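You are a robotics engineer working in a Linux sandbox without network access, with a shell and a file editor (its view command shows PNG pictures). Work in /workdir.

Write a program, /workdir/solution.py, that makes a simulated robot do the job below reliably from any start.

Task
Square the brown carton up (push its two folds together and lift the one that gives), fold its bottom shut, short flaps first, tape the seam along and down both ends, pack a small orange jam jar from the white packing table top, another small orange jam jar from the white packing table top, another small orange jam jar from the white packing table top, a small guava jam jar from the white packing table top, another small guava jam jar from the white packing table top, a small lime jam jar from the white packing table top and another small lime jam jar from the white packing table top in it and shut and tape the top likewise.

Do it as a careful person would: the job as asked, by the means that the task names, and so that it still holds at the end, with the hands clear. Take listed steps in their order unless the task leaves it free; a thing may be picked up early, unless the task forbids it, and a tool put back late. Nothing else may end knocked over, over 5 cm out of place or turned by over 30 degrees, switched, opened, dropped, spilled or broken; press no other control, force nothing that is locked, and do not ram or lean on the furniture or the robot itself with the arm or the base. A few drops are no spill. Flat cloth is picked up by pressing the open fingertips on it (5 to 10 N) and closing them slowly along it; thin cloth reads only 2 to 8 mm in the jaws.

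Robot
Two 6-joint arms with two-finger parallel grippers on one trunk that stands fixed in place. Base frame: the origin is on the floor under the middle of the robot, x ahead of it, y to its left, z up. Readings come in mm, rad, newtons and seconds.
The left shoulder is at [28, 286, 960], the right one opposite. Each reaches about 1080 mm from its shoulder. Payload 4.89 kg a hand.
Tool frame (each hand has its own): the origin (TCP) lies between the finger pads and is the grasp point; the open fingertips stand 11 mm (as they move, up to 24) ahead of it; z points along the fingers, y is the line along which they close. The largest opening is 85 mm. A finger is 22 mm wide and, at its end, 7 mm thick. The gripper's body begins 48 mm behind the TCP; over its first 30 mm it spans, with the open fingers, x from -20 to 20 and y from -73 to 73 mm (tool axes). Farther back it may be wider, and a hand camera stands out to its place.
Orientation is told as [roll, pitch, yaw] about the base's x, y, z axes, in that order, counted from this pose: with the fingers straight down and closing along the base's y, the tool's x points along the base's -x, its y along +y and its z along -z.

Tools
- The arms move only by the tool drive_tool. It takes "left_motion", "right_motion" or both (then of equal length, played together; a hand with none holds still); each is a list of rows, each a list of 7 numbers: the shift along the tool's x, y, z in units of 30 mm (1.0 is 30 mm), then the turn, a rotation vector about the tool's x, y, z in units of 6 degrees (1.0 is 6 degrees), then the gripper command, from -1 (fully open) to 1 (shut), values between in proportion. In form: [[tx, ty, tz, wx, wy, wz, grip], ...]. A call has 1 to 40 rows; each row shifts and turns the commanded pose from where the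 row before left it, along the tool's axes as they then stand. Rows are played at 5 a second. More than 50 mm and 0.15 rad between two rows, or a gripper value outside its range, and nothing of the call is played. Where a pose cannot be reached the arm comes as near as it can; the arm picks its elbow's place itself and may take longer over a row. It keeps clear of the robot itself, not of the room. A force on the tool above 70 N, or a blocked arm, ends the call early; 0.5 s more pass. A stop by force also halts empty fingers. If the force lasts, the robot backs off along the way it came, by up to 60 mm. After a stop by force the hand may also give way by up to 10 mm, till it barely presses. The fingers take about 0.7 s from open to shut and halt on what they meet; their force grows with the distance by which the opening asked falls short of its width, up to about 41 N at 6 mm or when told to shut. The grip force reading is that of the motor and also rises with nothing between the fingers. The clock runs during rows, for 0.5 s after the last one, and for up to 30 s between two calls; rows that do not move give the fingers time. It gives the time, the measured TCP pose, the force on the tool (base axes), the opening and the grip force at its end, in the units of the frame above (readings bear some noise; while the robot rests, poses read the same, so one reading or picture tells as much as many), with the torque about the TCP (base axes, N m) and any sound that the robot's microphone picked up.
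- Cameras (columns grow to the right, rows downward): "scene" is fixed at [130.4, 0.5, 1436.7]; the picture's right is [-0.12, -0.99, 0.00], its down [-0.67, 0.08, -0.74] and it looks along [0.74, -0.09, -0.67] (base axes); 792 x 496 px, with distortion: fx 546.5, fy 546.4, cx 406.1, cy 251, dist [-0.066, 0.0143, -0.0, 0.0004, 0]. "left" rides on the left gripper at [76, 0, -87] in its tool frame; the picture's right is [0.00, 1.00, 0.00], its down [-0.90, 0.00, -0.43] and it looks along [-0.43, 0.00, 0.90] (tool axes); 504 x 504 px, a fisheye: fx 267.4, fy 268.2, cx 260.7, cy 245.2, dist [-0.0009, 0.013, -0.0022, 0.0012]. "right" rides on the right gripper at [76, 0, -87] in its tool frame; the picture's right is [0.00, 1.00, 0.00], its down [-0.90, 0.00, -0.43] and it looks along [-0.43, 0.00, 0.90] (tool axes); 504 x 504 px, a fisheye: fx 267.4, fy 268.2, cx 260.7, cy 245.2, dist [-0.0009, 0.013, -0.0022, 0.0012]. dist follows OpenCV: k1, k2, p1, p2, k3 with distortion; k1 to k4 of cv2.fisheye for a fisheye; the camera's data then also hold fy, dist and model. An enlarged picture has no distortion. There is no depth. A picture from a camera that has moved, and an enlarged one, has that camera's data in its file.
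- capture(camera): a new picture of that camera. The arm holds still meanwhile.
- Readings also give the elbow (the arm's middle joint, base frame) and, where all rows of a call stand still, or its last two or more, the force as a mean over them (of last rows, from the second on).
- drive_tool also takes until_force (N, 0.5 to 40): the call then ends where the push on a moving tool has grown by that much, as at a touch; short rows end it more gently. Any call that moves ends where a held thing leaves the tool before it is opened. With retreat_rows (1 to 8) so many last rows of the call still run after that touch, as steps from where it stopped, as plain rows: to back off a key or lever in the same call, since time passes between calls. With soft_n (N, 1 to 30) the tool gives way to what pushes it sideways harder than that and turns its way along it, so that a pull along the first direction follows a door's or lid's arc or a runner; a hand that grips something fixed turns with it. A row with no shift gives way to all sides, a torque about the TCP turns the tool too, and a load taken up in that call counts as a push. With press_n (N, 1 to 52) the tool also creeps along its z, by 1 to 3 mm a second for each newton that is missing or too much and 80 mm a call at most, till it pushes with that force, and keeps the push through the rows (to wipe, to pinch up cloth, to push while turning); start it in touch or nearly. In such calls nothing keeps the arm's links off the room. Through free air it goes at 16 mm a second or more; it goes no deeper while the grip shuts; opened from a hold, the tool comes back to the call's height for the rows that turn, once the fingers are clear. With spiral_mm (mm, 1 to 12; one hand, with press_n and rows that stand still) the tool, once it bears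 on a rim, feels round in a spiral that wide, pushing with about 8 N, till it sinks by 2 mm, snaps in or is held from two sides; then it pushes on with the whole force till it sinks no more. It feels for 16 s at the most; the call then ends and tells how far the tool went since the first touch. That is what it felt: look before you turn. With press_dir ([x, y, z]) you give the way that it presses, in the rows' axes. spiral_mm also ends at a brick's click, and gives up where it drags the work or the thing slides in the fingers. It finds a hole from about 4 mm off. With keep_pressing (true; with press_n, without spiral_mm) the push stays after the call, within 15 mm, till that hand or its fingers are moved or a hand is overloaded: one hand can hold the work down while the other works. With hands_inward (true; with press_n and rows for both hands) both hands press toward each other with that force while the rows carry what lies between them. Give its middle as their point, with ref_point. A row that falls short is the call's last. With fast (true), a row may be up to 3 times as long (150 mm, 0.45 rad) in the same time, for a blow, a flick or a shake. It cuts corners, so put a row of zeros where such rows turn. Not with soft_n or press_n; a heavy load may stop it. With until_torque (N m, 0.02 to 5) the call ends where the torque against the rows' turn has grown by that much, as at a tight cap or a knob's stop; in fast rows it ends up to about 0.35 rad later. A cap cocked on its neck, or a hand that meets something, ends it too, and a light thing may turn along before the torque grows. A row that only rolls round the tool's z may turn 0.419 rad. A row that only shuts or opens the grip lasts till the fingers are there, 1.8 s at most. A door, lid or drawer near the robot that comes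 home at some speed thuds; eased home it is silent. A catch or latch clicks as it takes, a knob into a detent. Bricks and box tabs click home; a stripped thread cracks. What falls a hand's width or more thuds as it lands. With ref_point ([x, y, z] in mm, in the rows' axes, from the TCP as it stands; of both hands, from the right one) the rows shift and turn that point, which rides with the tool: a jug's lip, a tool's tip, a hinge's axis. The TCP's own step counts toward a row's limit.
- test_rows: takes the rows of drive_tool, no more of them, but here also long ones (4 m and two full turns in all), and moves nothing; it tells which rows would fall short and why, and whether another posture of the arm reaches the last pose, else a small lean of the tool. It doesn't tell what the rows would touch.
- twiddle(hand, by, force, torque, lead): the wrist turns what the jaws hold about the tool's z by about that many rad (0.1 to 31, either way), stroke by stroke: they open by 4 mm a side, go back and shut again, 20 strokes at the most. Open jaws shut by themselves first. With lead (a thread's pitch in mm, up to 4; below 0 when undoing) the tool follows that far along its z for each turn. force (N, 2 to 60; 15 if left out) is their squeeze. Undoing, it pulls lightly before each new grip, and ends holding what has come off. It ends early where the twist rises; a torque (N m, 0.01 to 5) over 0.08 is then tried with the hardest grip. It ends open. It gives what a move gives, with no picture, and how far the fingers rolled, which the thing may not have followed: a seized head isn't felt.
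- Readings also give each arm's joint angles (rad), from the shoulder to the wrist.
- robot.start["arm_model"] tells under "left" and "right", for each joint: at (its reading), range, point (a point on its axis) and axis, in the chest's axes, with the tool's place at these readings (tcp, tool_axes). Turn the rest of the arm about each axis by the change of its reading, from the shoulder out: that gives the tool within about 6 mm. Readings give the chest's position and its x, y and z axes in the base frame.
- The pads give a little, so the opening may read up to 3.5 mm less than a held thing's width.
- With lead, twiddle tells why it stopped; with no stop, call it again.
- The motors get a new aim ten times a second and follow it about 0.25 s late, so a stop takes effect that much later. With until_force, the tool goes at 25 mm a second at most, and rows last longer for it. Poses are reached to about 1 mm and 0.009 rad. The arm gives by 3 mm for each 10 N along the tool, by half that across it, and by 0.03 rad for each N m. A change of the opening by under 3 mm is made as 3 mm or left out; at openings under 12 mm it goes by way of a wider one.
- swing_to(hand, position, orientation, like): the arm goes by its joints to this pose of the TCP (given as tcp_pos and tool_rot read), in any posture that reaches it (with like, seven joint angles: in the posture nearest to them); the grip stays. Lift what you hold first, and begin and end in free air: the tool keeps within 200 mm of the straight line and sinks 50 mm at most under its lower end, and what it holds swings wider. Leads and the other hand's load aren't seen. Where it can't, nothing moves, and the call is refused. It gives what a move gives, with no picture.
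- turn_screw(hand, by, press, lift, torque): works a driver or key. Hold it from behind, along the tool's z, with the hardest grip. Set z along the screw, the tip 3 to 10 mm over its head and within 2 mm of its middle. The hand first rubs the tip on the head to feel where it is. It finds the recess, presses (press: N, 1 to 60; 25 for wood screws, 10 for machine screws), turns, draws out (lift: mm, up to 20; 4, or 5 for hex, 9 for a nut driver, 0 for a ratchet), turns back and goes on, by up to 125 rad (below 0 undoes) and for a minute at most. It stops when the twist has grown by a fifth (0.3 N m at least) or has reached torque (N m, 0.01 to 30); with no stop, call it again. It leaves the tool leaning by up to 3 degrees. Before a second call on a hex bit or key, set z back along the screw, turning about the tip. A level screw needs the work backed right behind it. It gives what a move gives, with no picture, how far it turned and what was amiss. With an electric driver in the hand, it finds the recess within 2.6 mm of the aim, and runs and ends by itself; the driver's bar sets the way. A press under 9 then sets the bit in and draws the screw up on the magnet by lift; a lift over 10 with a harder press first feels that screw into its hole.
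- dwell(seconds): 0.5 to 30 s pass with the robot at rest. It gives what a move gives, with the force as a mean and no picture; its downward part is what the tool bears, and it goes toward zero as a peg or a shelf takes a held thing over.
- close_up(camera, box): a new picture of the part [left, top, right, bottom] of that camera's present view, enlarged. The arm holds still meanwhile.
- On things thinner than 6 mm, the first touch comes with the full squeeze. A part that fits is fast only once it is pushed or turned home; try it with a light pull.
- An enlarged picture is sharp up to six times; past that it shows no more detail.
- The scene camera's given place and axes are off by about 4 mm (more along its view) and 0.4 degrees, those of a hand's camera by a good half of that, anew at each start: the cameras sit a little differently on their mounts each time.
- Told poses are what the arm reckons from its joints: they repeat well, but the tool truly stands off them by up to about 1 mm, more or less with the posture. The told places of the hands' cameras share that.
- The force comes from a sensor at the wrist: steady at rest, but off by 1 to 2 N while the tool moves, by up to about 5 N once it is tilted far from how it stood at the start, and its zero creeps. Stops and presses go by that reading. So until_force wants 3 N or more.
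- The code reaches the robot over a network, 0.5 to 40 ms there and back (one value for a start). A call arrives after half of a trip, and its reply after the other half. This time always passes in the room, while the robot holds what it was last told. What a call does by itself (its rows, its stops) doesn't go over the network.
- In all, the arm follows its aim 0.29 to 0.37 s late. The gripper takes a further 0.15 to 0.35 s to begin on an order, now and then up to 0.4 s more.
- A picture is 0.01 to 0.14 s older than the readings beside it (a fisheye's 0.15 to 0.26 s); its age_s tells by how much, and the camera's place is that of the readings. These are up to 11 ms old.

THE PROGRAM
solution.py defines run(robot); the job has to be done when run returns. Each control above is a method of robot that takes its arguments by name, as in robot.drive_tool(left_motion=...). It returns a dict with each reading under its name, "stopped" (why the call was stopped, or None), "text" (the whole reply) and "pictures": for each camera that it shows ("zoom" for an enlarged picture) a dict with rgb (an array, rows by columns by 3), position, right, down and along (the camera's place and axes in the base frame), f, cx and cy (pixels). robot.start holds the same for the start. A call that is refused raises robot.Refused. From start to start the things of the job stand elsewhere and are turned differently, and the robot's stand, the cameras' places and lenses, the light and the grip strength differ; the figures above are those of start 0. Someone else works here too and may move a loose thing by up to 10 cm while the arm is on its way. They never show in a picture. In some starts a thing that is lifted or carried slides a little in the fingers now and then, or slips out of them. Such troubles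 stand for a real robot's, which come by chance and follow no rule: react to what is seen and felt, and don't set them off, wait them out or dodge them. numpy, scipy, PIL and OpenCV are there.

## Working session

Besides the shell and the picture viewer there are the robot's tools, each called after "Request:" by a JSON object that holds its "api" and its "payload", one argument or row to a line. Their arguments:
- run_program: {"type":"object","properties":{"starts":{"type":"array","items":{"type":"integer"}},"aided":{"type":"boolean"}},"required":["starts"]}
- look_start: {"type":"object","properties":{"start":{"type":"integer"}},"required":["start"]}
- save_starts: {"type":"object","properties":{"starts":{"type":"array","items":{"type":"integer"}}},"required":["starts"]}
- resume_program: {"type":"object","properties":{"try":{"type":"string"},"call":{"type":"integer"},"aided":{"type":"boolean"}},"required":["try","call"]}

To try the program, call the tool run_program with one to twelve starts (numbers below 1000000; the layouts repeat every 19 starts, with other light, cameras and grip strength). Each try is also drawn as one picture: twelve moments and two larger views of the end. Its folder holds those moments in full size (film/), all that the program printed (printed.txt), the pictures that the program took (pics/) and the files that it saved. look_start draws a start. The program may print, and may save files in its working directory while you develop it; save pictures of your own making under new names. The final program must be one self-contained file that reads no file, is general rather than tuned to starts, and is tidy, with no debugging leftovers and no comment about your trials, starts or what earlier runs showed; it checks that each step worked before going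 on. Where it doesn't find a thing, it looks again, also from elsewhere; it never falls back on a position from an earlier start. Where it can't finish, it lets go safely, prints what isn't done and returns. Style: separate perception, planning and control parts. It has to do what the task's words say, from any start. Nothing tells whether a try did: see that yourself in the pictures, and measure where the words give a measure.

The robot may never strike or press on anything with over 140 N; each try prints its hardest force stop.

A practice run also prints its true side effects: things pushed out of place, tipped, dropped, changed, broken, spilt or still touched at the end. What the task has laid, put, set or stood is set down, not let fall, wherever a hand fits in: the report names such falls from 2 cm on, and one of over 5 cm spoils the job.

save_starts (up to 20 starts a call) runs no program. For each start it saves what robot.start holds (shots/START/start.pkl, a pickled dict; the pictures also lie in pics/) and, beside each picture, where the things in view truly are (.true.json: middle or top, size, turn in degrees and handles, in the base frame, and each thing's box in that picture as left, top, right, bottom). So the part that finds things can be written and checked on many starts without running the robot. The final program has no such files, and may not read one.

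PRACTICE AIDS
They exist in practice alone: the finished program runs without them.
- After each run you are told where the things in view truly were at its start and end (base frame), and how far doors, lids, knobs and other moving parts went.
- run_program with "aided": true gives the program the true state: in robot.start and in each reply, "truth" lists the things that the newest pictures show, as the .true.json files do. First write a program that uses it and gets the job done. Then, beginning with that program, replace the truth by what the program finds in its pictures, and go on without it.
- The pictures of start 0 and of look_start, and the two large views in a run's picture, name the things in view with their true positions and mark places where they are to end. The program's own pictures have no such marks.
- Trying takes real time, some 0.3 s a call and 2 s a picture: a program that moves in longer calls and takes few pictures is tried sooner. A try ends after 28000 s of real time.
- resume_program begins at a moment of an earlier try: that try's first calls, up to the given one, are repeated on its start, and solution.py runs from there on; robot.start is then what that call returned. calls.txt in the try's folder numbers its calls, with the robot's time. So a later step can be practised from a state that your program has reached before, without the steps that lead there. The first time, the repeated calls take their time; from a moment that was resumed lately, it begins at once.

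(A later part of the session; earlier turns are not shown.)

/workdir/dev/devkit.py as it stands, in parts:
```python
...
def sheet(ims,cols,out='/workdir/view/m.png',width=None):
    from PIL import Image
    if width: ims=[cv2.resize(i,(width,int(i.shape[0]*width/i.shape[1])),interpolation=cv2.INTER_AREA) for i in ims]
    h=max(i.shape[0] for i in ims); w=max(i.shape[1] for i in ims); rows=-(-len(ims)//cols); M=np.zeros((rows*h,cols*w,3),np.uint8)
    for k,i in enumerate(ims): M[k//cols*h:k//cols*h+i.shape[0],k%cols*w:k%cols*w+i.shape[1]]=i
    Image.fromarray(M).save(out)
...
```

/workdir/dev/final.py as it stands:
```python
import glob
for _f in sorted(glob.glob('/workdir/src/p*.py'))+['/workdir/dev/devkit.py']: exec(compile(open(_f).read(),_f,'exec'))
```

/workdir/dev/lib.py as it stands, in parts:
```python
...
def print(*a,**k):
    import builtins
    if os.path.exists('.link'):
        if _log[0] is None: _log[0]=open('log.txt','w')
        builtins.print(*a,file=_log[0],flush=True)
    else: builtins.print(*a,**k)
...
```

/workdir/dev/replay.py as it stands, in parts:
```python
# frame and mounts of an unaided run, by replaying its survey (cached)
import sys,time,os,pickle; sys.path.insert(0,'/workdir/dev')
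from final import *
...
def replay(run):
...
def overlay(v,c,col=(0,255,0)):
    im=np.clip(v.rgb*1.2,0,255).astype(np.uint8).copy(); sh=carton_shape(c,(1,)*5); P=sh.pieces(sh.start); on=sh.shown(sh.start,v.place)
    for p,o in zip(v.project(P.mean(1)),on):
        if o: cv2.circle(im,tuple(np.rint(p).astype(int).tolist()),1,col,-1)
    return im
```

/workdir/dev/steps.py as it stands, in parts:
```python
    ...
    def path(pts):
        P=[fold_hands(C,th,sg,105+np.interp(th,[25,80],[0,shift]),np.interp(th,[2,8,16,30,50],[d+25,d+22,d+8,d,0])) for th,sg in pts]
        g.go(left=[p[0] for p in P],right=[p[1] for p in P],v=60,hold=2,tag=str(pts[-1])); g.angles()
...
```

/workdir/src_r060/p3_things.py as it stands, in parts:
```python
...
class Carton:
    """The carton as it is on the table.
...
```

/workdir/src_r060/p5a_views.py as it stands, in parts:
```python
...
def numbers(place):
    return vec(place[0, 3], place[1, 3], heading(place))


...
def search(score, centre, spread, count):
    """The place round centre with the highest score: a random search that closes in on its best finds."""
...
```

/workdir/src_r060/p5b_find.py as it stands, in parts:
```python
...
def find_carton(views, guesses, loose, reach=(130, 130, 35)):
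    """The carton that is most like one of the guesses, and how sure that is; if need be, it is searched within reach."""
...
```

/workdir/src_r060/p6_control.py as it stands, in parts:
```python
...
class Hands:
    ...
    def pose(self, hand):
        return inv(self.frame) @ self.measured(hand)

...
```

```bash
cd /workdir; sed -n '/^== 2/,$p' runs/061_start78/log.txt | cut -c1-200 | head -70; cat /tmp/pre1.txt /tmp/pre2.txt; ls /tmp/replay_*
```

```text
== 2 stand the carton bottom up @call 62 t=135
   plan stand the carton l self 9
[63]  L 339,-79,127 f1,-3,1 g50 
   stayed v25 True q0.98 d0.9
[67] reach L 330,-31,93 f2,-3,1 g50 
[68] reach L 322,18,59 f1,-3,2 g50 
[69] grip L 322,18,59 f2,-4,2 g4 
[70] turn L 328,217,216 f-1,-1,0 g4 
[71] set L 328,217,208 f-2,-1,4 g4 
[72] grip L 327,217,206 f-1,-1,1 g40 
[73] leave L 372,228,271 f-2,-0,1 g40 
[74]  L 309,120,371 f-0,1,-3 g40 R 474,14,333 f2,-1,0 g30 
   carton v27 q0.92 [382.6 120.5 112.4] moved [ -0.9 -12.8   7.2] c80.5 [-0.1 -0.4 -0.9  1.6] | err [-1.   0.5 -0. ] max 2.8 bw=98 lw=82 rw=82
   jars v27 7->7 seen o3 g4 l3 l4
== 3 fold the bottom shut and tape it @call 76 t=167
   plan fold the short flaps pair -13
[77]  L 320,272,292 f-1,1,-1 g0 R 449,13,297 f1,-0,0 g85 
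   stayed v30 True q0.96 d1.2
[82] lower L 327,256,229 f-1,1,-1 g0 R 438,39,238 f1,-1,0 g85 
[83] fold L 355,189,176 f-2,2,1 g0 R 405,120,177 f2,-1,3 g85 
[84] bridge R 402,128,153 f1,0,7 g86 
[85] leave L 339,226,252 f-1,1,-3 g0 
[86]  L 253,48,334 f1,0,-2 g0 
   carton v31 q0.86 [383.9 117.3 112.9] moved [-3.4  0.   0.5] c89.4 [96.9 97.  -0.9 -0.1] | err [-1.6  0.3 -0. ] max 3.6 lbf=103 rbf=102
   jars v31 7->7 seen 
   plan fold the left flap l self 98
[88]  L 258,64,308 f0,0,-1 g0 
[90] lower L 279,73,247 f0,-0,-1 g0 
[91] fold L 342,98,190 f3,0,12 g0 
[92] press L 341,98,183 f1,-0,12 g0 
[93] release L 341,98,183 f0,0,13 g0 R 402,127,249 f-0,1,0 g85 
   plan fold the right flap r reach 6
[94]  L 342,98,183 f1,0,13 g0 R 452,200,314 f0,-0,-0 g50 
[96] lower L 342,98,183 f1,0,12 g0 R 460,204,250 f0,0,1 g50 
[97] fold L 342,99,183 f2,1,12 g0 R 381,170,184 f-2,-1,6 g51 
[98] hold L 341,98,183 f-1,-0,13 g0 R 366,178,181 f1,-2,9 g50 
[99] leave L 296,79,253 f1,0,-3 g0 R 366,178,181 f1,-2,9 g51 
[100]  L 323,119,372 f1,1,-3 g0 R 366,178,181 f1,-2,10 g51 
   carton v32 q0.93 [393.5 122.1 112.9] moved [  0.6 -10.7   0. ] c89.8 [90.  90.  90.1 89.9] | err [-0.7 -2.4 -0. ] max 3.6 
   jars v32 7->7 seen 
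   plan take the gun l table 7
[102]  L 124,108,107 f1,-2,1 g56 R 366,178,181 f1,-2,10 g51 
   gun v33 True [ 96.8 205.6  95.4] err [2.4 1.1 0.2]
[105]  L 124,110,107 f0,-2,1 g56 R 366,178,181 f0,-2,10 g51 
[106] reach L 123,133,74 f0,-2,2 g56 R 366,178,181 f0,-2,10 g51 
[107] reach L 120,162,33 f1,-2,1 g56 R 366,178,181 f-0,-2,10 g51 
[108] grip L 119,162,33 f1,-3,2 g22 R 366,178,181 f1,-1,10 g51 
[109] lift L 119,162,143 f1,-2,-3 g22 R 366,178,180 f1,-2,10 g51 
   plan tape l self 81
[110]  L 406,-36,379 f1,0,-8 g22 R 365,178,180 f0,-2,10 g51 
[112] back L 456,-39,358 f2,0,-7 g22 R 366,178,180 f0,-1,10 g51 
   gun in hand True [ 0.9 -0.1  3.3] [-0.4 -3.1 -0.3]
[114] near L 455,-31,301 f2,-0,-8 g22 R 366,178,180 f1,-2,10 g51 
[115] on L 449,-13,304 f3,-3,-8 g22 R 365,179,181 f-1,0,9 g50 heard: rip
[116] on L 447,-11,304 f4,-4,-8 g22 R 365,179,180 f-2,0,9 g50 
[117] up L 403,92,343 f2,-2,-5 g22 R 365,179,180 f-1,1,9 g50 heard: rip, rip, rip
[118] top L 398,104,342 f2,-0,-2 g22 R 365,179,180 f-1,1,9 g50 
[119] join L 390,122,339 f2,0,-0 g22 R 365,179,180 f-1,1,9 g50 
[120] aside R 366,178,187 f-0,-0,1 g50 heard: rip
[121] aside R 446,143,195 f-1,1,1 g50 
[122] aside R 438,140,182 f-2,-1,10 g50 
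[123] along L 310,312,326 f2,0,-3 g22 R 438,141,181 f-2,3,9 g51 heard: rip, rip, rip, rip
[124] over L 301,335,296 f1,2,-10 g22 R 438,141,181 f-2,2,10 g50 
[125] round L 301,332,296 f-2,7,-10 g22 R 439,140,181 f0,-3,10 g51 heard: rip
[126] down L 301,333,253 f-0,8,-10 g22 R 439,140,181 f0,-3,10 g51 heard: rip
[127] cut -44 L 305,323,260 f-3,9,-9 g22 R 439,140,181 f0,-4,10 g51 heard: snap
[128] leave L 305,325,269 f2,2,-10 g22 R 439,140,181 f0,-3,10 g51 
[129] leave L 306,324,359 f2,1,-10 g22 R 439,140,181 f0,-3,10 g51 
   sounded True
[130] leave L 306,325,359 f2,1,-10 g22 R 473,155,261 f-1,0,1 g50 
/tmp/replay_060_start76.pkl
/tmp/replay_060_start77.pkl
/tmp/replay_060_start78.pkl
/tmp/replay_060_start79.pkl
/tmp/replay_060_start80.pkl
/tmp/replay_060_start81.pkl
/tmp/replay_060_start82.pkl
/tmp/replay_060_start83.pkl
/tmp/replay_060_start84.pkl
/tmp/replay_060_start85.pkl
/tmp/replay_060_start86.pkl
/tmp/replay_060_start87.pkl
```

```bash
cd /workdir; export OMP_NUM_THREADS=1 OPENBLAS_NUM_THREADS=1; cat > /tmp/a.py <<'E'
import sys; sys.path.insert(0,'/workdir/dev')
from replay import *
R=replay('060_start78'); ims=[]
def go(ks,g,loose):
    V=[R.v(k) for k in ks]; c,q=find_carton(V,g,loose); print(ks,numbers(c.place),round(c.corner,1),np.round(c.upper),round(q,2)); ims.extend(overlay(v,c) for v in V); return c
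c=go((60,61),[Carton(pose((300,180,0)),None,84)],(8,2,2,2,2))
c=go((78,79),[Carton(pose((375,125,0),rz(105)),0,89)],(5,3,3,3,3))
c=go((91,),[c.but(upper=(97,97,*c.upper[2:]))],(3,1,1,4,4))
c=go((103,104),[c.but(upper=(60,60,0,0))],(8,12,12,12,12))
c=go((116,),[c.but(upper=(97,97,*c.upper[2:]))],(3,1,1,4,4))
c=go((128,129),[c.but(upper=(87,87,0,50))],(8,12,12,12,12))
sheet(ims[2:8],3,width=490)
E
rm -f view/m.png; python /tmp/a.py; grep -h "carton v" -A0 runs/05[289]*/log.txt | grep -E "c8[0-9]\.[0-9] \[-?[0-9]\.[0-9] +-?[0-9]\." | grep -v "c89\|c88" | cut -c1-170 | head -30
```

```text
(60, 61) [417.8 117.8   4.9] 83.7 [ 0. -1. -3.  0.] 0.85
(78, 79) [382.9 120.7 113. ] 80.1 [ 1. -0. -2.  2.] 0.89
(91,) [387.1 113.4 113.5] 90.2 [97. 97. -0. -0.] 0.85
(103, 104) [397.6 118.9 115.3] 88.2 [41. 60. -5.  6.] 0.73
(116,) [386.5 113.3 118.1] 86.6 [ 97.  97. -10.   7.] 0.62
(128, 129) [395.1 117.1 118.1] 86.8 [86. 88. -1. 48.] 0.86
   carton v18 q0.96 [409.5 185.8   5.4] moved [-2.5  0.6  0.3] c84.7 [-0.6  0.5  1.  -2.5] | err [ 0.7 -0.2 -0. ] max 1.2 bw=95 lw=85 rw=85
   carton v18 q0.94 [409.4 184.8   5.2] moved [-4.  -0.  -0.1] c84.5 [0.6 0.4 0.1 0.1] | err [-0.5 -0.6  1.7] max 2.1 bw=95 lw=85 rw=85
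```

View /workdir/view/m.png

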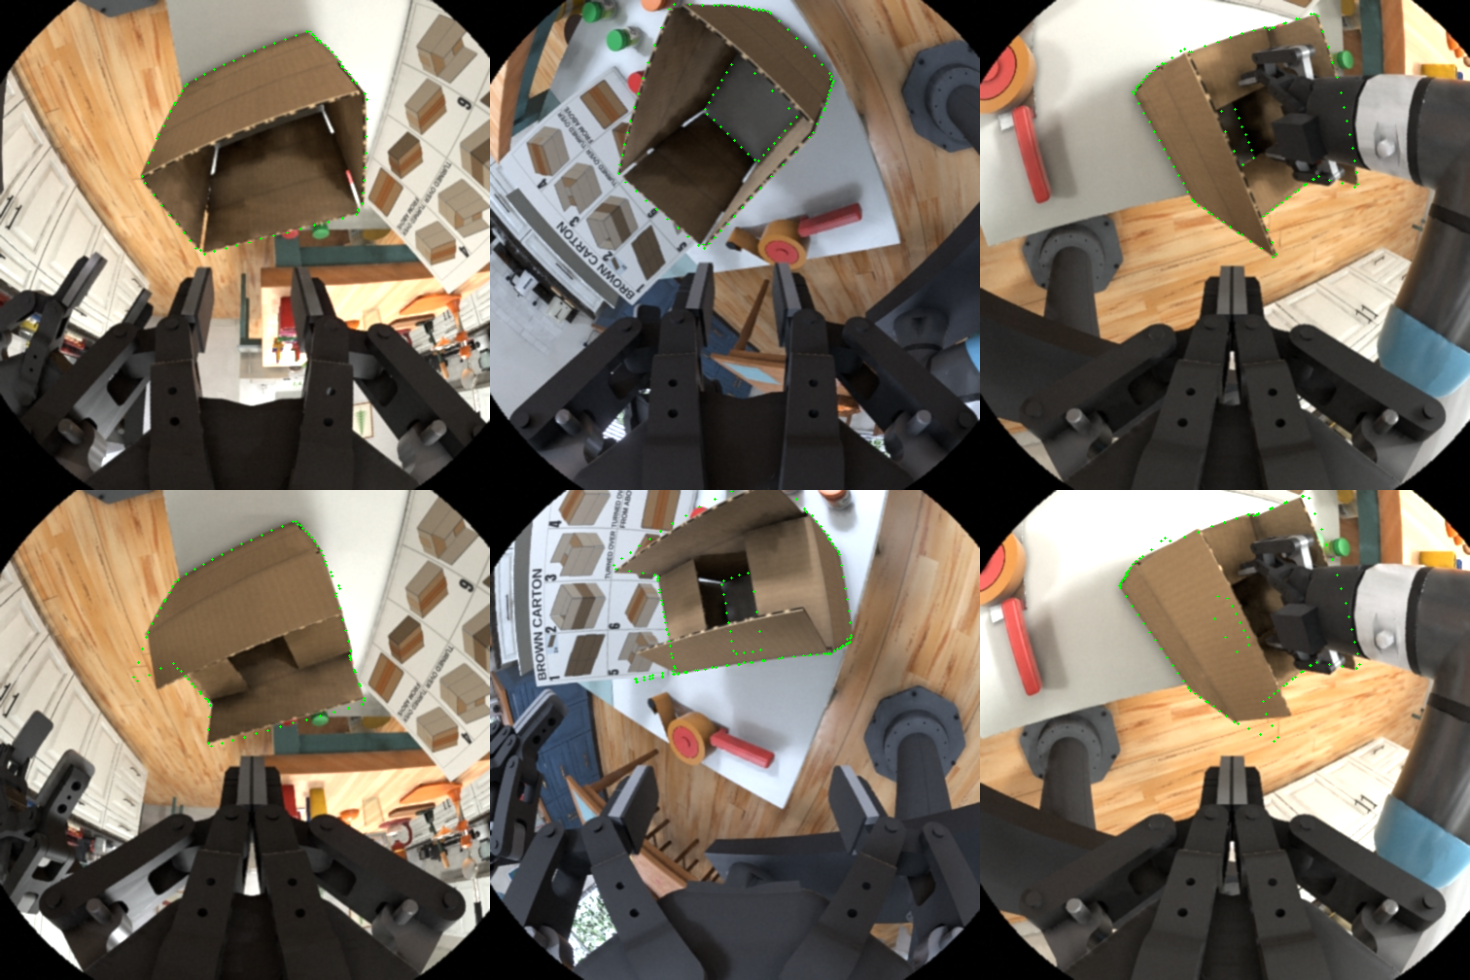

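```bash
cd /workdir; python - <<'E'
import glob,re
for f in sorted(glob.glob('runs/0[56]*/log.txt')):
    L=open(f).read().split('\n'); step=None
    for i,l in enumerate(L):
        if l.startswith('== '): step=l.split()[1]
        if 'plan fold the left flap' in l:
            pre=[x for x in L[:i] if 'carton v' in x][-2:]
            fo=[x for x in L[i:i+22] if re.match(r'\[\d+\] (fold|press|hold) ',x)]
            post=[x for x in L[i:i+22] if 'carton v' in x][:1]
            F=[re.findall(r' f(\S+)',x) for x in fo]
            mv=lambda x: re.search(r'moved (\[.*?\]) c(\S+)',x).groups()
            if step=='3': print(f[5:-8],step,'stood',*mv(pre[0]),'| bridged c',mv(pre[1])[1],'| F',*[x[-1] for x in F[:4]],'| after',*(mv(post[0]) if post else ''))
E
```

```text
050_start11 3 stood [-1.1 -5.5  0.3] 86.4 | bridged c 90.2 | F -0,2,10 1,0,14 0,1,6 0,0,7 | after [-1.7  1.9 -0.6] 90.1
050_start5 3 stood [ 0.6 -4.5 -2. ] 91.1 | bridged c 90.1 | F 2,2,10 1,-1,15 -2,-1,7 -0,-1,15 | after [-0.5 -5.9  0.1] 90.0
050_start5 3 stood [ 5.6 -2.1  0.3] 92.0 | bridged c 92.0 | F -1,-1,2 -0,-1,18 -2,-1,3 -2,-1,14 | after [-1.4 -1.2  0.1] 91.2
051_start4 3 stood [-1.2  2.3  0.7] 87.0 | bridged c 89.9 | F 2,2,7 1,2,10 -0,-3,6 -1,-2,12 | after [-0.5 -0.2  0.3] 89.2
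051_start7 3 stood [-0.3  1.6  0.9] 88.2 | bridged c 91.1 | F 0,-1,11 0,0,15 0,-2,5 -0,0,10 | after [-0.2 -6.8  0.5] 90.3
052_start0 3 stood [-0.9  3.   0.3] 88.5 | bridged c 91.0 | F -2,-0,19 -2,-0,16 -1,1,5 2,-2,8 | after [-0.2 -7.7  0.2] 90.3
052_start1 3 stood [ 0.6 -4.  -2.5] 92.3 | bridged c 90.1 | F 3,-2,10 0,-1,14 4,-1,6 1,-3,16 | after [ 0.1 -6.4  0.3] 89.7
052_start13 3 stood [ 0.2 -2.4 -1.3] 89.9 | bridged c 89.9 | F 3,3,10 3,3,15 1,-4,6 1,-3,11 | after [-0.4  0.4 -0. ] 90.0
052_start16 3 stood [-0.  -2.3 -1.8] 90.4 | bridged c 90.6 | F 1,1,8 2,2,13 0,2,4 3,-0,11 | after [-0.2 -4.2  0.3] 90.4
052_start18 3 stood [-0.8  0.1 -1.5] 89.6 | bridged c 90.2 | F 2,1,12 2,1,13 1,-0,5 1,-0,10 | after [-1.  -4.2  0.5] 90.6
052_start18 3 stood [-1.  -4.2  0.5] 90.6 | bridged c 90.1 | F 1,1,6 1,0,15 1,1,6 1,-1,12 | after [ 0.7  3.  -0.9] 90.3
052_start8 3 stood [-1.2 -0.4 -0.9] 89.7 | bridged c 90.2 | F 2,1,9 2,0,13 1,-3,5 0,-3,12 | after [ 0.  -4.7  0.5] 89.6
054_start28 3 stood [0.7 1.5 0.5] 88.4 | bridged c 90.0 | F 2,0,10 2,-2,16 0,-0,6 -1,-3,12 | after [ 0.2 -7.1  0.1] 89.7
054_start28 3 stood [-77.9 -15.9   3.2] 89.0 | bridged c 90.0 | F -0,-1,34 1,-0,34 -1,-1,5 -1,-4,16 | after [-90.4  47.9 -23.1] 92.1
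054_start28 3 stood [ 4.9 -1.6  0.6] 87.3 | bridged c 89.8 | F -0,-1,6 -1,-1,16 -1,-2,5 -0,-2,14 | after [-0.6 -0.6 -0.4] 89.7
054_start28 3 stood [-0.6 -0.6 -0.4] 89.7 | bridged c 89.2 | F 1,-0,6 -1,-0,16 0,0,6 -1,1,18 | after [-1.   9.1  0.3] 89.1
054_start28 3 stood [-5.8 -9.8  3.7] 89.2 | bridged c 89.1 | F 0,0,6 -1,1,18 -2,-0,5 -1,-3,15 | after [-0.3 -1.9 -1.1] 90.1
054_start35 3 stood [-0.6 -1.6 -1.9] 90.6 | bridged c 90.4 | F 1,2,12 -1,2,14 4,1,5 1,1,13 | after [ 0.2 -8.1  1. ] 90.2
054_start35 3 stood [ 0.2 -8.1  1. ] 90.2 | bridged c 89.8 | F 2,1,5 2,0,14 2,1,5 4,-0,14 | after [0.1 2.4 0.9] 88.9
054_start35 3 stood [ 1.9 -2.5  0.1] 90.1 | bridged c 90.0 | F -0,1,-1 -0,0,13 2,1,0 1,-1,11 | after [-0.5 -0.2  0.3] 89.4
054_start41 3 stood [-2.1  0.3  0.1] 88.2 | bridged c 91.2 | F 2,-0,11 2,-0,15 -2,-0,5 2,-2,9 | after [-0.1 -3.6 -0.2] 90.7
054_start41 3 stood [-0.1 -3.6 -0.2] 90.7 | bridged c 89.9 | F -0,1,6 1,-0,16 -0,2,6 -0,-1,15 | after [-1.5  6.2 -0.6] 89.5
054_start41 3 stood [ -2.3 -28.    7.8] 89.9 | bridged c 89.5 | F -0,2,6 -0,-1,15 -1,1,4 2,1,9 | after [1.6 4.  0.2] 89.2
054_start41 3 stood [-2.  -3.6  1.2] 89.6 | bridged c 89.7 | F -1,0,1 -1,0,16 -1,1,1 -1,0,16 | after [0.2 2.5 0. ] 89.6
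054_start41 3 stood [-0.7  0.5  1.5] 89.7 | bridged c 89.6 | F -1,1,1 -1,0,16 0,1,0 0,1,10 | after [ 1.2 -0.5  0.3] 89.1
054_start53 3 stood [  0.  -11.6   5.7] 82.9 | bridged c 89.2 | F 1,-1,6 1,1,10 1,0,6 -0,1,10 | after [-0.3  0.3 -0.1] 90.0
054_start53 3 stood [-0.3  0.3 -0.1] 90.0 | bridged c 85.0 | F -0,1,3 0,2,12 2,-1,4 -1,-1,11 | after [ 1.7 -2.1  0.4] 88.2
054_start53 3 stood [-21.6 -19.1   7.3] 89.9 | bridged c 85.5 | F 1,0,3 -1,0,11 -0,-1,5 -1,-0,11 | after [ 3.8 -2.  -0.1] 88.9
054_start53 3 stood [-134.2  -69.2   25.4] 85.6 | bridged c 89.9 | F -1,1,3 -2,2,10 -1,-1,5 0,-0,12 | after [-80.5 -10.8  16.5] 88.8
054_start53 3 stood [-128.1   12.5   16.7] 88.7 | bridged c 90.2 | F -1,1,3 -2,1,9 | after
055_start38 3 stood [-0.7 15.8  8.7] 80.3 | bridged c 90.5 | F 1,1,14 1,1,17 -2,-0,2 | after [  0.6 -14.    0.4] 90.6
055_start38 3 stood [  0.6 -14.    0.4] 90.6 | bridged c 89.9 | F -2,2,9 -0,3,17 -1,3,9 -2,2,20 | after [ 0.7 -7.9  0.2] 89.8
055_start38 3 stood [0.5 7.4 1.9] 89.9 | bridged c 89.8 | F -1,3,9 -2,2,20 -0,1,8 -1,1,18 | after [-0.5 -6.5 -0.1] 89.7
055_start38 3 stood [ 0.7 -7.9  0.2] 89.8 | bridged c 89.7 | F -0,1,8 -1,1,18 -2,2,9 -2,2,19 | after [-0.1 -6.1 -0.2] 89.6
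055_start38 3 stood [-0.5 -6.5 -0.1] 89.7 | bridged c 89.6 | F -2,2,9 -2,2,19 | after
055_start42 3 stood [-1.4 13.5  7.4] 81.3 | bridged c 90.1 | F 4,-0,12 3,-0,14 -1,-2,4 2,-1,5 | after [ 1.2 -7.8  0.6] 89.8
055_start42 3 stood [ 1.2 -7.8  0.6] 89.8 | bridged c 89.7 | F 3,-1,6 3,1,15 2,-1,5 2,-1,16 | after [-0.9 -4.5 -0. ] 89.3
055_start42 3 stood [ 1.5 -1.3  2.7] 89.7 | bridged c 89.3 | F 2,-1,5 2,-1,16 2,1,6 2,1,15 | after [-0.8 -5.4  0. ] 89.4
055_start42 3 stood [-0.9 -4.5 -0. ] 89.3 | bridged c 89.4 | F 2,1,6 2,1,15 3,1,5 2,1,15 | after [-0.6 -4.7 -0.1] 89.5
055_start42 3 stood [-0.8 -5.4  0. ] 89.4 | bridged c 89.5 | F 3,1,5 2,1,15 | after
055_start51 3 stood [0.7 7.4 3.3] 84.7 | bridged c 89.2 | F -7,-1,31 6,4,-1 1,1,2 14,11,9 | after [ -0.2 -28.   -3. ] 88.8
055_start51 3 stood [ -0.2 -28.   -3. ] 88.8 | bridged c 87.9 | F -1,1,-0 -1,1,0 1,1,1 18,10,8 | after [ -0.5 -27.9  -3. ] 88.3
055_start51 3 stood [63.   4.8  3.9] 82.8 | bridged c 82.1 | F -0,1,-0 0,0,-0 1,-0,3 1,2,2 | after [ -34.  -187.5   14.8] 87.0
055_start51 3 stood [-43.5 -28.9 -27.3] 80.8 | bridged c 80.9 | F 0,0,0 0,1,0 3,2,2 5,3,2 | after [ 70.3 -27.1  -3.9] 93.9
055_start51 3 stood [19.6 34.6  9.6] 88.7 | bridged c 86.2 | F 0,1,-0 -0,0,0 3,-0,4 30,-2,9 | after [ -5.1 -24.8  -8.7] 90.2
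055_start55 3 stood [-1.4 15.3  8.5] 80.9 | bridged c 90.2 | F 2,1,8 3,0,13 -1,-0,4 | after [-0.9 -8.1  0.5] 90.6
055_start55 3 stood [-0.9 -8.1  0.5] 90.6 | bridged c 89.9 | F 1,1,4 3,1,13 1,1,4 0,1,14 | after [-1.5 -6.2  0.6] 89.6
055_start55 3 stood [1.7 9.8 1.9] 89.9 | bridged c 89.6 | F 1,1,4 0,1,14 0,1,4 0,0,12 | after [-1.  -4.7 -0.2] 89.7
055_start55 3 stood [-1.5 -6.2  0.6] 89.6 | bridged c 89.7 | F 0,1,4 0,0,12 0,0,5 0,0,12 | after [-0.8 -4.1  0. ] 89.4
055_start55 3 stood [-1.  -4.7 -0.2] 89.7 | bridged c 89.4 | F 0,0,5 0,0,12 | after
058_start64 3 stood [ 0.4  1.4 -0.1] 89.0 | bridged c 90.2 | F 3,1,10 2,2,14 -1,-1,5 -1,-1,8 | after [-1.6 -4.9  0.1] 89.7
058_start70 3 stood [-2.5 -2.1 -1. ] 89.5 | bridged c 89.6 | F 1,2,10 0,3,13 1,-2,5 -1,-2,11 | after [-1.  -7.3  0.7] 90.0
058_start70 3 stood [ 2.2 -1.8  1.2] 90.0 | bridged c 89.9 | F -1,1,-0 -2,1,14 -0,-2,0 -2,-3,11 | after [ 0.7 -2.1  0. ] 90.1
058_start70 3 stood [-0.1  1.1  0.1] 89.6 | bridged c 89.5 | F -1,2,2 -2,1,16 -1,-1,0 -1,-1,10 | after [ 0.6 -1.3  0.1] 90.1
058_start70 3 stood [-0.   0.4  0.2] 90.0 | bridged c 89.9 | F -1,2,1 -2,1,15 -0,-2,0 -3,-0,11 | after [ 0.6 -1.3  0.2] 90.1
058_start70 3 stood [-0.1  0.5 -0.1] 89.6 | bridged c 89.5 | F -2,2,2 -3,2,15 -0,-1,-0 -1,-2,10 | after [-0.4 -0.5  0.3] 90.1
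058_start73 3 stood [-0.8 -5.8 -2.6] 91.3 | bridged c 90.2 | F 2,1,10 1,1,14 2,1,5 -0,0,11 | after [-0.4 -4.4  0.7] 89.4
059_start64 3 stood [-0.2  2.4 -0.2] 88.7 | bridged c 91.8 | F 1,-1,14 0,-0,16 0,0,5 -0,-1,7 | after [-0.7 -4.7  0.2] 91.4
059_start65 3 stood [1.  1.3 0.3] 88.6 | bridged c 91.6 | F 1,1,10 0,2,14 -6,0,5 -5,-1,11 | after [-0.7 -4.1  0.4] 91.2
059_start70 3 stood [-2.2 -2.5 -1.4] 90.0 | bridged c 89.9 | F 1,2,9 1,2,13 1,-1,5 -1,-1,9 | after [-0.5 -6.7  0.1] 90.4
059_start73 3 stood [-0.3  1.6  0.5] 88.7 | bridged c 91.9 | F 1,-0,12 1,-0,14 1,1,5 -0,0,11 | after [ 0.7 -7.   1.1] 90.7
061_start78 3 stood [ -0.9 -12.8   7.2] 80.5 | bridged c 89.4 | F 3,0,12 1,-0,12 -2,-1,6 1,-2,9 | after [  0.6 -10.7   0. ] 89.8
```

```bash
cd /workdir; cat src/p4b_layout.py; cat src/p6b_mover.py
```

```text
# ----------------------------------------------------------------------------
# Planning: where on the table each stage takes place
# ----------------------------------------------------------------------------

def roomiest(choices, stages, enough=12.0):
    """The first choice that leaves every stage enough margin, else about the one whose tightest stage has the most.

    The stages that have ruled out most choices for their time are tried first."""
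    choice, most = None, -30.0
    spent, ruled = np.arange(len(stages)) * 1e-6, np.ones(len(stages))
    for candidate in choices:
        least = np.inf
        for i in np.argsort(spent / ruled):
            spent[i] -= time.process_time()
            least = min(least, stages[i](candidate))
            spent[i] += time.process_time()
            if least < min(most + 1.5, enough):
                ruled[i] += 1
                break
        else:
            choice, most = candidate, least
            if most >= enough:
                break
    return choice, most


def apart(a, b):
    """How unlike two places on the table are, in mm; a degree counts as two."""
    return np.linalg.norm(a[:2, 3] - b[:2, 3]) + 2 * abs(wrap(heading(a) - heading(b)))


class Layout:
    """Places are frames on the table under the carton's middle, with x along the seam and away from the robot."""

    def __init__(self, room):
        self.room = room

    def places(self, angle, jars=()):
        """Places along the table's front: first those before the robot, off these jars, with the seam at this angle to its gaze."""
        found = []
        for turned, u, back in itertools.product(range(-50, 31, 10), range(220, 521, 30), (0, 20, 45, 70, 95, 120)):
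            direction = heading(self.room.chest) + angle + turned
            v = np.abs(rz(direction)[1, :2]) @ OUTSIDE - 6 + back
            aside = apply(inv(self.room.chest), (u, v, 0))[1]
            crowding = max([270 - np.linalg.norm(jar - (u, v, 0)) for jar in jars] + [0])
            found.append((abs(turned) * 3 + abs(aside) / 2 + abs(back - 20) + 2 * crowding, pose((u, v, 0), rz(direction))))
        return [place for _, place in sorted(found, key=lambda f: f[0])]

    def place_for(self, stages, enough, jars=()):
        """The first place that leaves these stages enough margin, else the best one, made better in small steps."""
        def borne(place):
            return apply(place, BOX_OUTLINE)[:, 1].min() + 20

        stages = [borne, *stages]
        place, margin = roomiest(self.places(60, jars), stages, enough)
        for size in (12, 8, 5):
            if place is not None and margin < enough:
                steps = sorted(itertools.product((0, -size, size), repeat=3), key=np.linalg.norm)
                place, margin = roomiest([shift(u, v) @ place @ turn(rz(a / 3)) for u, v, a in steps], stages, enough)
        return place, margin

    def stage(self, plans, *gone):
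        plans, room = list(plans), self.room.without('carton', *gone)
        return lambda place: room.best(plans, place)[1]

    def closing(self, carton, opened, gun, *gone):
        """The stages of folding and taping the upper end of this carton, which stands at the origin."""
        room = self.room.without('carton', *gone)
        short, left, right = (list(plans(carton.top, opened)) for plans in (short_flap_plans, left_flap_plans, right_flap_plans))
        pick, tape = gun_plan(gun), tape_plan(carton.top, GUN_GRIP)
        bare, hold, join = room.without(*room.solids), right[0].until('hold'), tape.until('join')

        def past_holder(place):
            return bare.margin(join, place, room.resting(hold, place))

        def in_turns(place):
            press, first = room.best(left, place, room.resting(room.best(short, place)[0].until('bridge'), place))
            holder, second = room.best(right, place, room.resting(press.until('press'), place))
            on, aside = (room.resting(holder.until(name), place) for name in ('hold', 'aside'))
            beside = room.including(carton=carton.but(place=place, upper=SHUT).solids())
            return min(first, second, beside.margin(pick, others=on) + 3, bare.margin(join, place, on), bare.margin(tape, place, aside))

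        return [lambda place: self.room.clearance(apply(place, BOX_OUTLINE + (0, 0, FLAP_END))) - 5,
                self.stage([tape], 'gun', *gone), past_holder, *[self.stage(plans, *gone) for plans in (right, left, short)], in_turns]

    def holding(self, pitch):
        return [self.stage(Carry(np.eye(4), np.eye(4), (pitch, pitch)).plans(h)) for h in HANDS]

    def picking(self, carton, jar):
        """The stage of taking the jar at this place while the open carton stands near."""
        room = self.room.without('carton', 'jars')
        plans = [plan for plan in pick_plans(jar, JAR_LEANS) if room.margin(plan) > 7]
        bare = room.without(*room.solids)
        return lambda place: bare.including(carton=carton.but(place=place).solids()).best(plans)[1] if plans else Room.AMPLE

    def bottom_place(self, lying, corner, gun):
        """Where to fold and tape the bottom of the squared carton; the right hand reaches even if it stands askew."""
        carton = Carton(np.eye(4))
        right = self.stage(right_flap_plans(carton.top, 0))
        stages = [*self.closing(carton, 0, gun), lambda place: right(place @ turn(rz(8))) + 8, *self.holding(0),
                  lambda place: self.standing(lying, place, corner)[1]]
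        return self.place_for(stages, 10.0)

    def top_place(self, gun, jars):
        """Where to pack the carton and to fold and tape its top."""
        carton = Carton(np.eye(4), upper=(-SPREAD_REST,) * 4, lower=SHUT)
        spreads = [self.stage(spread_plans(carton.top, pair)) for pair in SPREAD_PAIRS]
        packs = [self.stage(pack_plans(carton.top, slot), 'jars') for slot in JAR_SLOTS]
        picks = [self.picking(carton, jar) for jar in jars]
        stages = [*self.closing(carton, SPREAD_REST, gun, 'jars'), *spreads, *self.holding(180), *packs, *picks]
        return self.place_for(stages, 7.0, jars)

    def standing(self, lying, place, corner):
        """The best way to stand the carton at place, either way round, and its margin."""
        choices = [(plan, goal) for goal in (place, place @ turn(rz(180))) for plan in stand_plans(lying, goal, corner)]

        @functools.cache
        def swept(i):
            return self.room.clearance(np.vstack([apply(M, TUBE_OUTLINE) for M in stand_way(lying, choices[i][1])[1:]]))

        half = len(choices) // 2
        best, margin = roomiest(range(len(choices)), [lambda i: swept(i // half * half), lambda i: self.room.margin(choices[i][0]),
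                                                      lambda i: self.room.parking(choices[i][0])[1]], Room.AMPLE)
        return choices[best or 0][0], margin

    def squaring_place(self, flat):
        """Where to square the flat carton; it stays if there is room."""
        def borne(goal):
            return apply(goal, [(-LONG / 2, -50, 0), (LONG / 2 + WIDE, -50, 0)])[:, 1].min() + 10

        def free(goal):
            return min((self.room.clearance(apply(blend(flat, goal, s), FLAT_OUTLINE)) + 8) / s - 8 for s in (0.2, 0.4, 0.7, 1))

        def slid(goal):
            return Room.AMPLE if goal is flat else self.room.best(slide_plans(flat, goal))[1]

        def pinched(goal):
            return max(min(self.room.parking(plan, goal)[1], self.room.without('carton').margin(plan, goal)) for plan in pinches)

        def midway(v, angle):
            row = grid(range(250, 411, 4), v, 0)
            fingers, edges = (self.room.clearance(row[:, None] + part @ rz(angle).T) for part in (FOLD_FINGERS, FLAT_OUTLINE))
            room = np.minimum(fingers, edges + 5).clip(max=18) - np.abs(row[:, 0] - flat[0, 3]) / 200
            return pose(row[room.argmax()], rz(angle))

        squared = Carton(shift(square_shift(90)), None, 85)
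        pinches = [plan.until('reach') for plan in stand_plans(squared.lying, np.eye(4))]
        goals = sorted((midway(v, a) for v in range(70, 251, 10) for a in range(-48, 31, 6)), key=lambda goal: apart(flat, goal))
        return roomiest([flat, *goals], [borne, free, self.stage(square_plans(np.eye(4))), slid, pinched], 4.0)

    def carrying(self, carry):
        """The plan of both hands for one lift, and its margin."""
        plan = Plan.beside(*[self.room.best(carry.plans(h))[0] for h in HANDS])
        return plan, min(self.room.clearance(carry.swept()), self.room.margin(plan))

    def turning(self, start, pitch, goal):
        """The next lift on the way from start, at this pitch, to upright at goal; it passes a place with room to tip."""
        def lifts(between, way):
            stops = [(start, 0), (between, 0), (between, way), (between, 2 * way), (goal, 2 * way)]
            return [Carry(a, b, (p, q)) for (a, p), (b, q) in zip(stops, stops[1:])]

        def margin(carry):
            swept = self.room.clearance(carry.swept())
            return swept if swept < -20 else self.carrying(carry)[1]

        if abs(pitch) == 180:
            return Carry(start, goal, (pitch, pitch))
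        if pitch:
            near = [start] + sorted(self.places(25), key=lambda place: apart(start, place))[:40]
            choices = [Carry(start, place, (pitch, 2 * pitch)) for place in [goal] + near]
            return roomiest(choices, [margin], min(2.0, margin(Carry(goal, goal, (180, 180))) - 3))[0]
        choices = (lifts(*c) for c in itertools.product([start] + self.places(25), (-90, 90)))
        enough = min(5.0, margin(Carry(start, start, (0, 0))), margin(Carry(goal, goal, (180, 180)))) - 2
        steps, least = roomiest(choices, [lambda steps, i=i: margin(steps[i]) for i in (2, 1, 0, 3)], enough)
        if steps is None:
            return None
        direct = Carry(start, steps[1].goal, steps[1].pitches)
        return direct if margin(direct) > min(least, enough) - 1 or steps[0].goal is start else steps[0]

    def gun_spot(self, gun):
        """The nearest place to which the gun can be dragged so that the hand has room at its handle."""
        def free(goal):
            return self.room.clearance(np.vstack([apply(blend(gun, goal, s), GUN_OUTLINE) for s in (0.15, 0.3, 0.5, 0.75, 1)]), 'gun') + 17

        hub = apply(gun, GUN_HUB)
        goals = [pose(hub + (u, v, 0), rz(a)) @ shift(*-hub) @ gun for u, v, a in grid(*[range(-120, 121, 30)] * 2, range(-90, 91, 15))]
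        goal, _ = roomiest(sorted(goals, key=lambda goal: apart(gun, goal)),
                           [lambda goal: apply(goal, GUN_HUB)[:2].min() - 50, free, lambda goal: self.room.margin(gun_plan(goal)),
                            lambda goal: self.room.best(drag_plans(gun, goal))[1]], 4.0)
        if goal is None:
            raise Trouble('there is no room to drag the gun')
        return goal

    def jar_spot(self, grip, near):
        """Plans to put the held jar on a free spot: standing if the grip allows it, else lying with its lid to the hand.

        It can be taken from straight above there, or so that it can be stood up."""
        stands = grip[2, 2] < -0.5

        def feet(spot):
            return [pose(spot, rz(angle)) @ (np.eye(4) if stands else JAR_LYING) for angle in range(0, 360, 30)]

        def putting(spot):
            chosen = [foot for foot in feet(spot) if stands or self.room.best(lying_pick_plans(foot, RIGHTING))[1] > 3]
            return put_plans(chosen, grip, 75, ('table',))

        solids = list(itertools.chain(*self.room.without('table').solids.values()))
        spots = sorted(grid(range(420, 721, 30), range(50, 291, 30), 0), key=lambda p: np.linalg.norm(p - near))
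        spot, _ = roomiest(spots, [lambda p: min(solid.distance(p + 26 * UP) for solid in solids) - 55,
                                   lambda p: self.room.best(pick_plans(p, (0,)))[1], lambda p: self.room.best(putting(p))[1]], 7.0)
        if spot is None:
            raise Trouble('there is no free spot for a jar')
        return putting(spot)

    def easiest_pick(self, places, others, first):
        """Of the jars at these places, the one that the hand takes with the least lean, and its plan."""
        best = None, None, -np.inf
        ways = [(lean, False) for lean in JAR_LEANS] + [(lean, True) for lean in (30, -30, 45, -45, 60, -60)]
        for (lean, backward), place in itertools.product(ways, places):
            room = self.room.including(jars=jar_solids([other for other in others if other is not place]))
            plan, margin = room.best(pick_plans(place, [lean], first, backward))
            if margin > best[2] + 1:
                best = place, plan, margin
            if best[2] > 3:
                break
        return best


# ----------------------------------------------------------------------------
# Control: moving through free air
# ----------------------------------------------------------------------------

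class Mover:
    """Chooses among a step's variants and brings the hands to their start."""

    LEAST = -6.0

    def __init__(self, hands, room):
        self.hands, self.room = hands, room

    def joints(self, hand, at=None):
        return self.room.arms[hand].joints([self.hands.aim(hand) if at is None else at])[0][0]

    def others(self):
        return {h: (self.joints(h), self.hands.gap(h)) for h in HANDS}

    def choose(self, plans, what, busy=False):
        """The best variant; a hand that has no part in it makes way, unless it is busy."""
        plan, margin = self.room.best(plans, others=self.others())
        if margin < self.room.AMPLE and not busy and len(plan.gaps) == 1:
            alone, free = self.room.best(plans)
            if free > margin + 1:
                self.make_way(alone)
                plan, margin = self.room.best(plans, others=self.others())
        if margin < self.LEAST:
            raise Trouble(f'there is no room to {what}')
        return plan

    def park(self, hand, joints):
        joints = np.r_[joints[:5], self.joints(hand)[5] / 2][None]
        if self.room.margins({hand: joints}, {hand: 85}, self.hands.held, (), self.others())[0] < 0:
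            raise Stopped('there is no room to park a hand')
        self.travel({hand: self.room.arms[hand].chain(joints)[0][0]})

    def make_way(self, plan):
        """Park the hand that has no part in this plan clear of it; if the other one bars its way, that goes first."""
        idle = OTHER[next(iter(plan.gaps))]
        parked = self.room.parking(plan)[0] if len(plan.gaps) == 1 else Arm.PARKINGS[1]
        try:
            self.park(idle, parked)
        except Stopped:
            self.park(OTHER[idle], Arm.PARKINGS[2])
            self.park(idle, parked)

    def travel(self, poses, gaps=None):
        """Go to these poses through free air, and set the openings on the way; if stopped, go by another way."""
        gaps = gaps or {}
        widest = {h: max(self.hands.gap(h), gaps.get(h, 0)) for h in HANDS}
        for attempt in range(3):
            start, goal = {h: self.joints(h) for h in poses}, {h: self.joints(h, M) for h, M in poses.items()}
            way = Route(self.room, start, goal, widest, self.hands.held, self.others()).find(attempt)
            if way is None:
                break
            self.hands.opening.update(gaps)
            with contextlib.suppress(Stopped):
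                self.hands.follow({h: [*self.room.arms[h].chain(way[:-1, i])[0], poses[h]] for i, h in enumerate(poses)})
                return self.hands.settle(poses)
        raise Stopped('there is no free way for the arms')

    def withdraw(self, level):
        """After a mishap: draw both hands back from whatever they were at; above this level they go straight up."""
        for h in HANDS:
            if self.room.margins({h: self.joints(h)[None]}, {h: self.hands.gap(h)}, self.hands.held)[0] < 20:
                back = self.hands.pose(h) @ shift(z=-30 * (self.hands.pose(h)[2, 3] < level))
                with contextlib.suppress(Stopped):
                    self.hands.move({h: [shift(z=8) @ back, shift(z=85) @ back]}, guard=12)

    def begin(self, plans, what, busy=False):
        """Bring the hands to the start of the best variant that is in reach, and return it."""
        plans, cleared = list(plans), busy
        for _ in range(min(len(plans), 4)):
            plan = self.choose(plans, what, busy)
            gaps = {h: gap for h, gap in plan.gaps.items() if h not in self.hands.held}
            with contextlib.suppress(Stopped):
                try:
                    self.travel(plan.start, gaps)
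                except Stopped:
                    if cleared:
                        raise
                    cleared = True
                    self.make_way(plan)
                    self.travel(plan.start, gaps)
                if self.hands.reaches(plan):
                    return plan
            plans.remove(plan)
        raise Trouble(f'the arms do not reach to {what}')

    def look(self, targets, roll=0, distance=340.0, sources=None):
        """Bring these hands to where their cameras see these points, rolled by about that much from now.

        Each looks from the side of its own shoulder, or of its point in sources."""
        sources = sources or {h: arm.place for h, arm in self.room.arms.items()}
        poses, others = {}, {h: state for h, state in self.others().items() if h not in targets}
        for h, target in targets.items():
            plans = look_plans(h, target, sources[h], self.hands.aim(h) @ turn(rz(roll)), distance)
            for plan in plans:
                plan.held = self.hands.held
            plan, margin = self.room.best(plans, others=others)
            if margin > 0:
                poses[h] = plan.start[h]
                others = {**others, h: (self.joints(h, poses[h]), 85)}
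        if poses:
            with contextlib.suppress(Stopped):
                self.travel(poses)
```

```bash
cd /workdir; cat src/p2_room.py | sed -n 1,200p; cat dev/t_tol.py; grep -n "def apart" -A5 src/p0_geometry.py
```

```text
# ----------------------------------------------------------------------------
# Planning: the room that a motion has, and routes through free air
# ----------------------------------------------------------------------------

class Plan:
    """Named strokes of one hand or both; its first stroke is a start in free air."""

    def __init__(self, gaps, touch=(), held=None, **notes):
        self.gaps, self.touch, self.held, self.notes, self.strokes = gaps, touch, held or {}, notes, []

    def add(self, name, paths, **pace):
        self.strokes.append((name, {h: np.reshape(p, (-1, 4, 4)) for h, p in paths.items()}, pace))
        return self

    @property
    def start(self):
        return {h: p[0] for h, p in self.strokes[0][1].items()}

    def beside(self, other):
        """This plan played together with a plan of the same strokes for the other hand."""
        plan = Plan({**self.gaps, **other.gaps}, self.touch, **self.notes)
        plan.strokes = [(name, {**a, **b}, pace) for (name, a, pace), (_, b, _) in zip(self.strokes, other.strokes)]
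        return plan

    def until(self, name):
        """This plan without what comes after the strokes of that name."""
        plan = Plan(self.gaps, self.touch, self.held, **self.notes)
        plan.strokes = self.strokes[:1 + max(i for i, stroke in enumerate(self.strokes) if stroke[0] == name)]
        return plan

    def frames(self):
        """The poses of the hands at every waypoint."""
        rows = {h: [p] for h, p in self.start.items()}
        for _, paths, _ in self.strokes[1:]:
            for i in range(max(map(len, paths.values()))):
                for h, row in rows.items():
                    row.append(paths[h][min(i, len(paths[h]) - 1)] if h in paths else row[-1])
        return {h: np.array(row) for h, row in rows.items()}


class Room:
    """What the arms have to keep clear of; margins are mm beyond the least clearance."""

    AMPLE = 15.0
    ALONG = np.linspace(0, 1, 7)[:, None]
    FIRST_HAND, FIRST_FINGER = 7, 11
    LINK_PAD, HAND_PAD = 12.0, 8.0

    def __init__(self, chest):
        self.solids = {}
        self.place_robot(chest)

    def place_robot(self, chest):
        self.chest, self.arms = chest, {h: Arm(h, chest) for h in HANDS}

    def margins(self, joints, gaps, held, touch=(), others=None):
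        """Margin at every row of joint angles; hands and what they hold may meet the solids in touch.

        With 'hand' in touch, the hands may come close. others gives the joint angles and opening of a hand that stands still."""
        found, shapes = [], []
        for h, q in joints.items():
            ends, radii = self.shape(h, q, gaps[h], held)
            found.append(self.arms[h].own_margin(q, ends, radii - self.padding(radii)))
            shapes.append((ends, radii))
            points = ends[:, :, :1] + self.ALONG * (ends[:, :, 1:] - ends[:, :, :1])
            for name, solids in self.solids.items():
                last = None if name not in touch else self.FIRST_FINGER if name == 'table' else self.FIRST_HAND
                parts = slice(Arm.FIRST_MOVING, last)
                found += [(solid.distance(points[:, parts]).min(-1) - radii[parts]).min(-1) for solid in solids]
        shapes += [self.shape(h, q[None], gap, held) for h, (q, gap) in (others or {}).items() if h not in joints]
        if len(shapes) == 2:
            found.append(self.spacing(*shapes, 'hand' in touch))
        return np.min(found, 0)

    def padding(self, radii):
        return np.where(np.arange(len(radii)) < self.FIRST_HAND, self.LINK_PAD, self.HAND_PAD)

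    def shape(self, hand, q, gap, held):
        ends, radii = self.arms[hand].capsules(q, gap, held.get(hand, ()))
        return ends, radii + self.padding(radii)

    def spacing(self, first, second, close=False):
        """The margin between the shapes of the two arms; with close, they may come nearer, the hands within a few mm."""
        (a, ra), (b, rb) = first, second
        gaps = segment_gap(a[:, :, None, 0], a[:, :, None, 1], b[:, None, :, 0], b[:, None, :, 1]) - ra[:, None] - rb
        if close:
            hands = 6 * (gaps[:, self.FIRST_HAND:, self.FIRST_HAND:] + 2 * self.HAND_PAD)
            gaps += self.LINK_PAD
            gaps[:, self.FIRST_HAND:, self.FIRST_HAND:] = hands
        return gaps.min((1, 2))

    def without(self, *names):
        room = copy.copy(self)
        room.solids = {name: solids for name, solids in self.solids.items() if name not in names}
        return room

    def including(self, **solids):
        room = copy.copy(self)
        room.solids = {**self.solids, **solids}
        return room

    def clearance(self, points, thing='carton'):
        """The margin of a set of points of a thing, or of each of several, from the other things on and round the table."""
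        solids = itertools.chain(*self.without('table', thing).solids.values())
        return np.min([solid.distance(points).min(-1) for solid in solids], 0) - 5

    def margin(self, plan, place=None, others=None):
        """The least margin of a plan, moved to place if that is given."""
        joints, least = {}, np.inf
        for h, poses in plan.frames.items():
            joints[h], beyond = self.arms[h].joints(poses if place is None else place @ poses)
            least = min(least, -beyond.max() - 5)
            if np.abs(np.diff(joints[h], axis=0)).max(initial=0) > 2.0:
                return -500.0
        return least if least < -20 else min(least, self.margins(joints, plan.gaps, plan.held, plan.touch, others).min())

    def best(self, plans, place=None, others=None):
        """The first plan with ample margin, else the one with the most; and that margin."""
        choice, most = None, -np.inf
        for plan in plans:
            margin = self.margin(plan, place, others)
            if margin > most:
                choice, most = plan, margin
            if most >= self.AMPLE:
                break
        return choice, min(most, self.AMPLE)

    def resting(self, plan, place=np.eye(4)):
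        """The joint angles and openings with which a plan leaves its hands."""
        return {h: (self.arms[h].joints(place @ poses[-1:])[0][0], plan.gaps[h]) for h, poses in plan.frames.items()}

    def parking(self, plan, place=np.eye(4)):
        """Joint angles at which the hand that has no part in this plan is well out of its way, and the margin between the arms."""
        ((working, poses),) = plan.frames.items()
        poses = place @ np.vstack([poses, [shift(z=120) @ poses[0]]])
        swept = self.shape(working, self.arms[working].joints(poses)[0], plan.gaps[working], plan.held)
        choice, most = None, -np.inf
        for q in Arm.PARKINGS:
            margin = self.spacing(swept, self.shape(OTHER[working], q[None], 85, {})).min()
            if margin > most + 1:
                choice, most = q, margin
            if most >= 40:
                break
        return choice, most


class Route:
    """A way through free air, found by growing a tree of joint angles from each of its ends."""

    WEIGHTS = vec(30, 30, 20, 12, 10, 4)          # a unit of length moves a hand by about 25 mm at most
    AMPLE, TRIALS = 10.0, 600

    def __init__(self, room, start, goal, gaps, held, others):
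        self.arms, self.ends = [room.arms[h] for h in goal], np.array([[q[h] for h in goal] for q in (start, goal)])
        self.margins = lambda states: room.margins(dict(zip(goal, states.transpose(1, 0, 2))), gaps, held, (), others)
        self.at_ends = self.margins(self.ends)

    def length(self, a, b):
        return (np.abs(a - b) @ self.WEIGHTS).max(-1)

    def line(self, a, b):
        return np.linspace(a, b, int(self.length(a, b)) + 2)

    def advance(self, a, b):
        """The farthest state on the line from a to b that is freely reached; near the ends, less margin will do."""
        line = self.line(a, b)
        wanted = np.min([least - 3 + 3 * self.length(line, end) for least, end in zip(self.at_ends, self.ends)], 0)
        blocked = np.flatnonzero(self.margins(line) < np.minimum(wanted, self.AMPLE))
        return line[max(blocked[0] - 2, 0)] if len(blocked) else b

    def sample(self, spread, chance):
        """A state that lies off the straight way by about spread, mostly higher."""
        shares = np.clip(chance.uniform(-0.4, 1.4) + chance.normal(size=(len(self.arms), 1)) * spread / 600, 0, 1)
        state = self.ends[0] + shares * (self.ends[1] - self.ends[0])
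        for q, arm in zip(state, self.arms):
            moved = pose(spread * (chance.normal(size=3) * (0.5, 0.5, 0.4) + (0, 0, 0.6))) @ arm.chain(q[None])[0]
            q[:5] = arm.joints(moved)[0][0, :5] + chance.normal(size=5) * (0, 0, 0, 1, 1) * spread / 900
        return state

    def find(self, seed=0):
        """The states along the way, or None; with a seed, it is not the straight way."""
        chance, trees = np.random.default_rng(seed), [[[end]] for end in self.ends]
        for trial in range(20 * seed, self.TRIALS):
            target = self.sample(chance.uniform(30, min(60 + 6 * trial, 320)), chance) if trial else self.ends[1]
            for tree in trees[::-1] if trial % 2 else trees:
                near = min(tree, key=lambda branch: self.length(branch[-1], target))
                tree.append(near + [self.advance(near[-1], target)])
                met, target = tree[-1][-1] is target, tree[-1][-1]
            if met:
                knots = trees[0][-1] + trees[1][-1][-2::-1]
                knots = knots if seed else self.shortened(knots)
                return np.vstack([self.line(a, b)[:-1] for a, b in zip(knots, knots[1:])] + [self.ends[1:]])
        return None

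    def shortened(self, knots):
        if len(knots) < 3:
            return knots
import sys,time; sys.path.insert(0,'/workdir/dev')
from final import *
for s in map(int,sys.argv[1:]):
    F,room,gun,flat,jars=truth_room(s); L=Layout(room); goal,_=L.squaring_place(flat); lying=Carton(goal@shift(115),None,85).lying
    place,m=L.bottom_place(lying,85,gun); S=L.closing(Carton(np.eye(4)),0,gun); N=['clear','alone','past','right','left','short','turns']
    def at(p):
        v=[st(p) for st in S]; k=int(np.argmin(v)); return f'{v[k]:.0f}{N[k][0] if v[k]<0 else ""}'
    builtins.print(s,numbers(place).round(0),f'{m:.0f}','| turn',*[at(place@turn(rz(a))) for a in (-9,-6,-3,3,6,9)],'| y',*[at(place@shift(0,y)) for y in (-20,-10,10,20)],'| x',*[at(place@shift(x)) for x in (-15,15)],flush=True)
```

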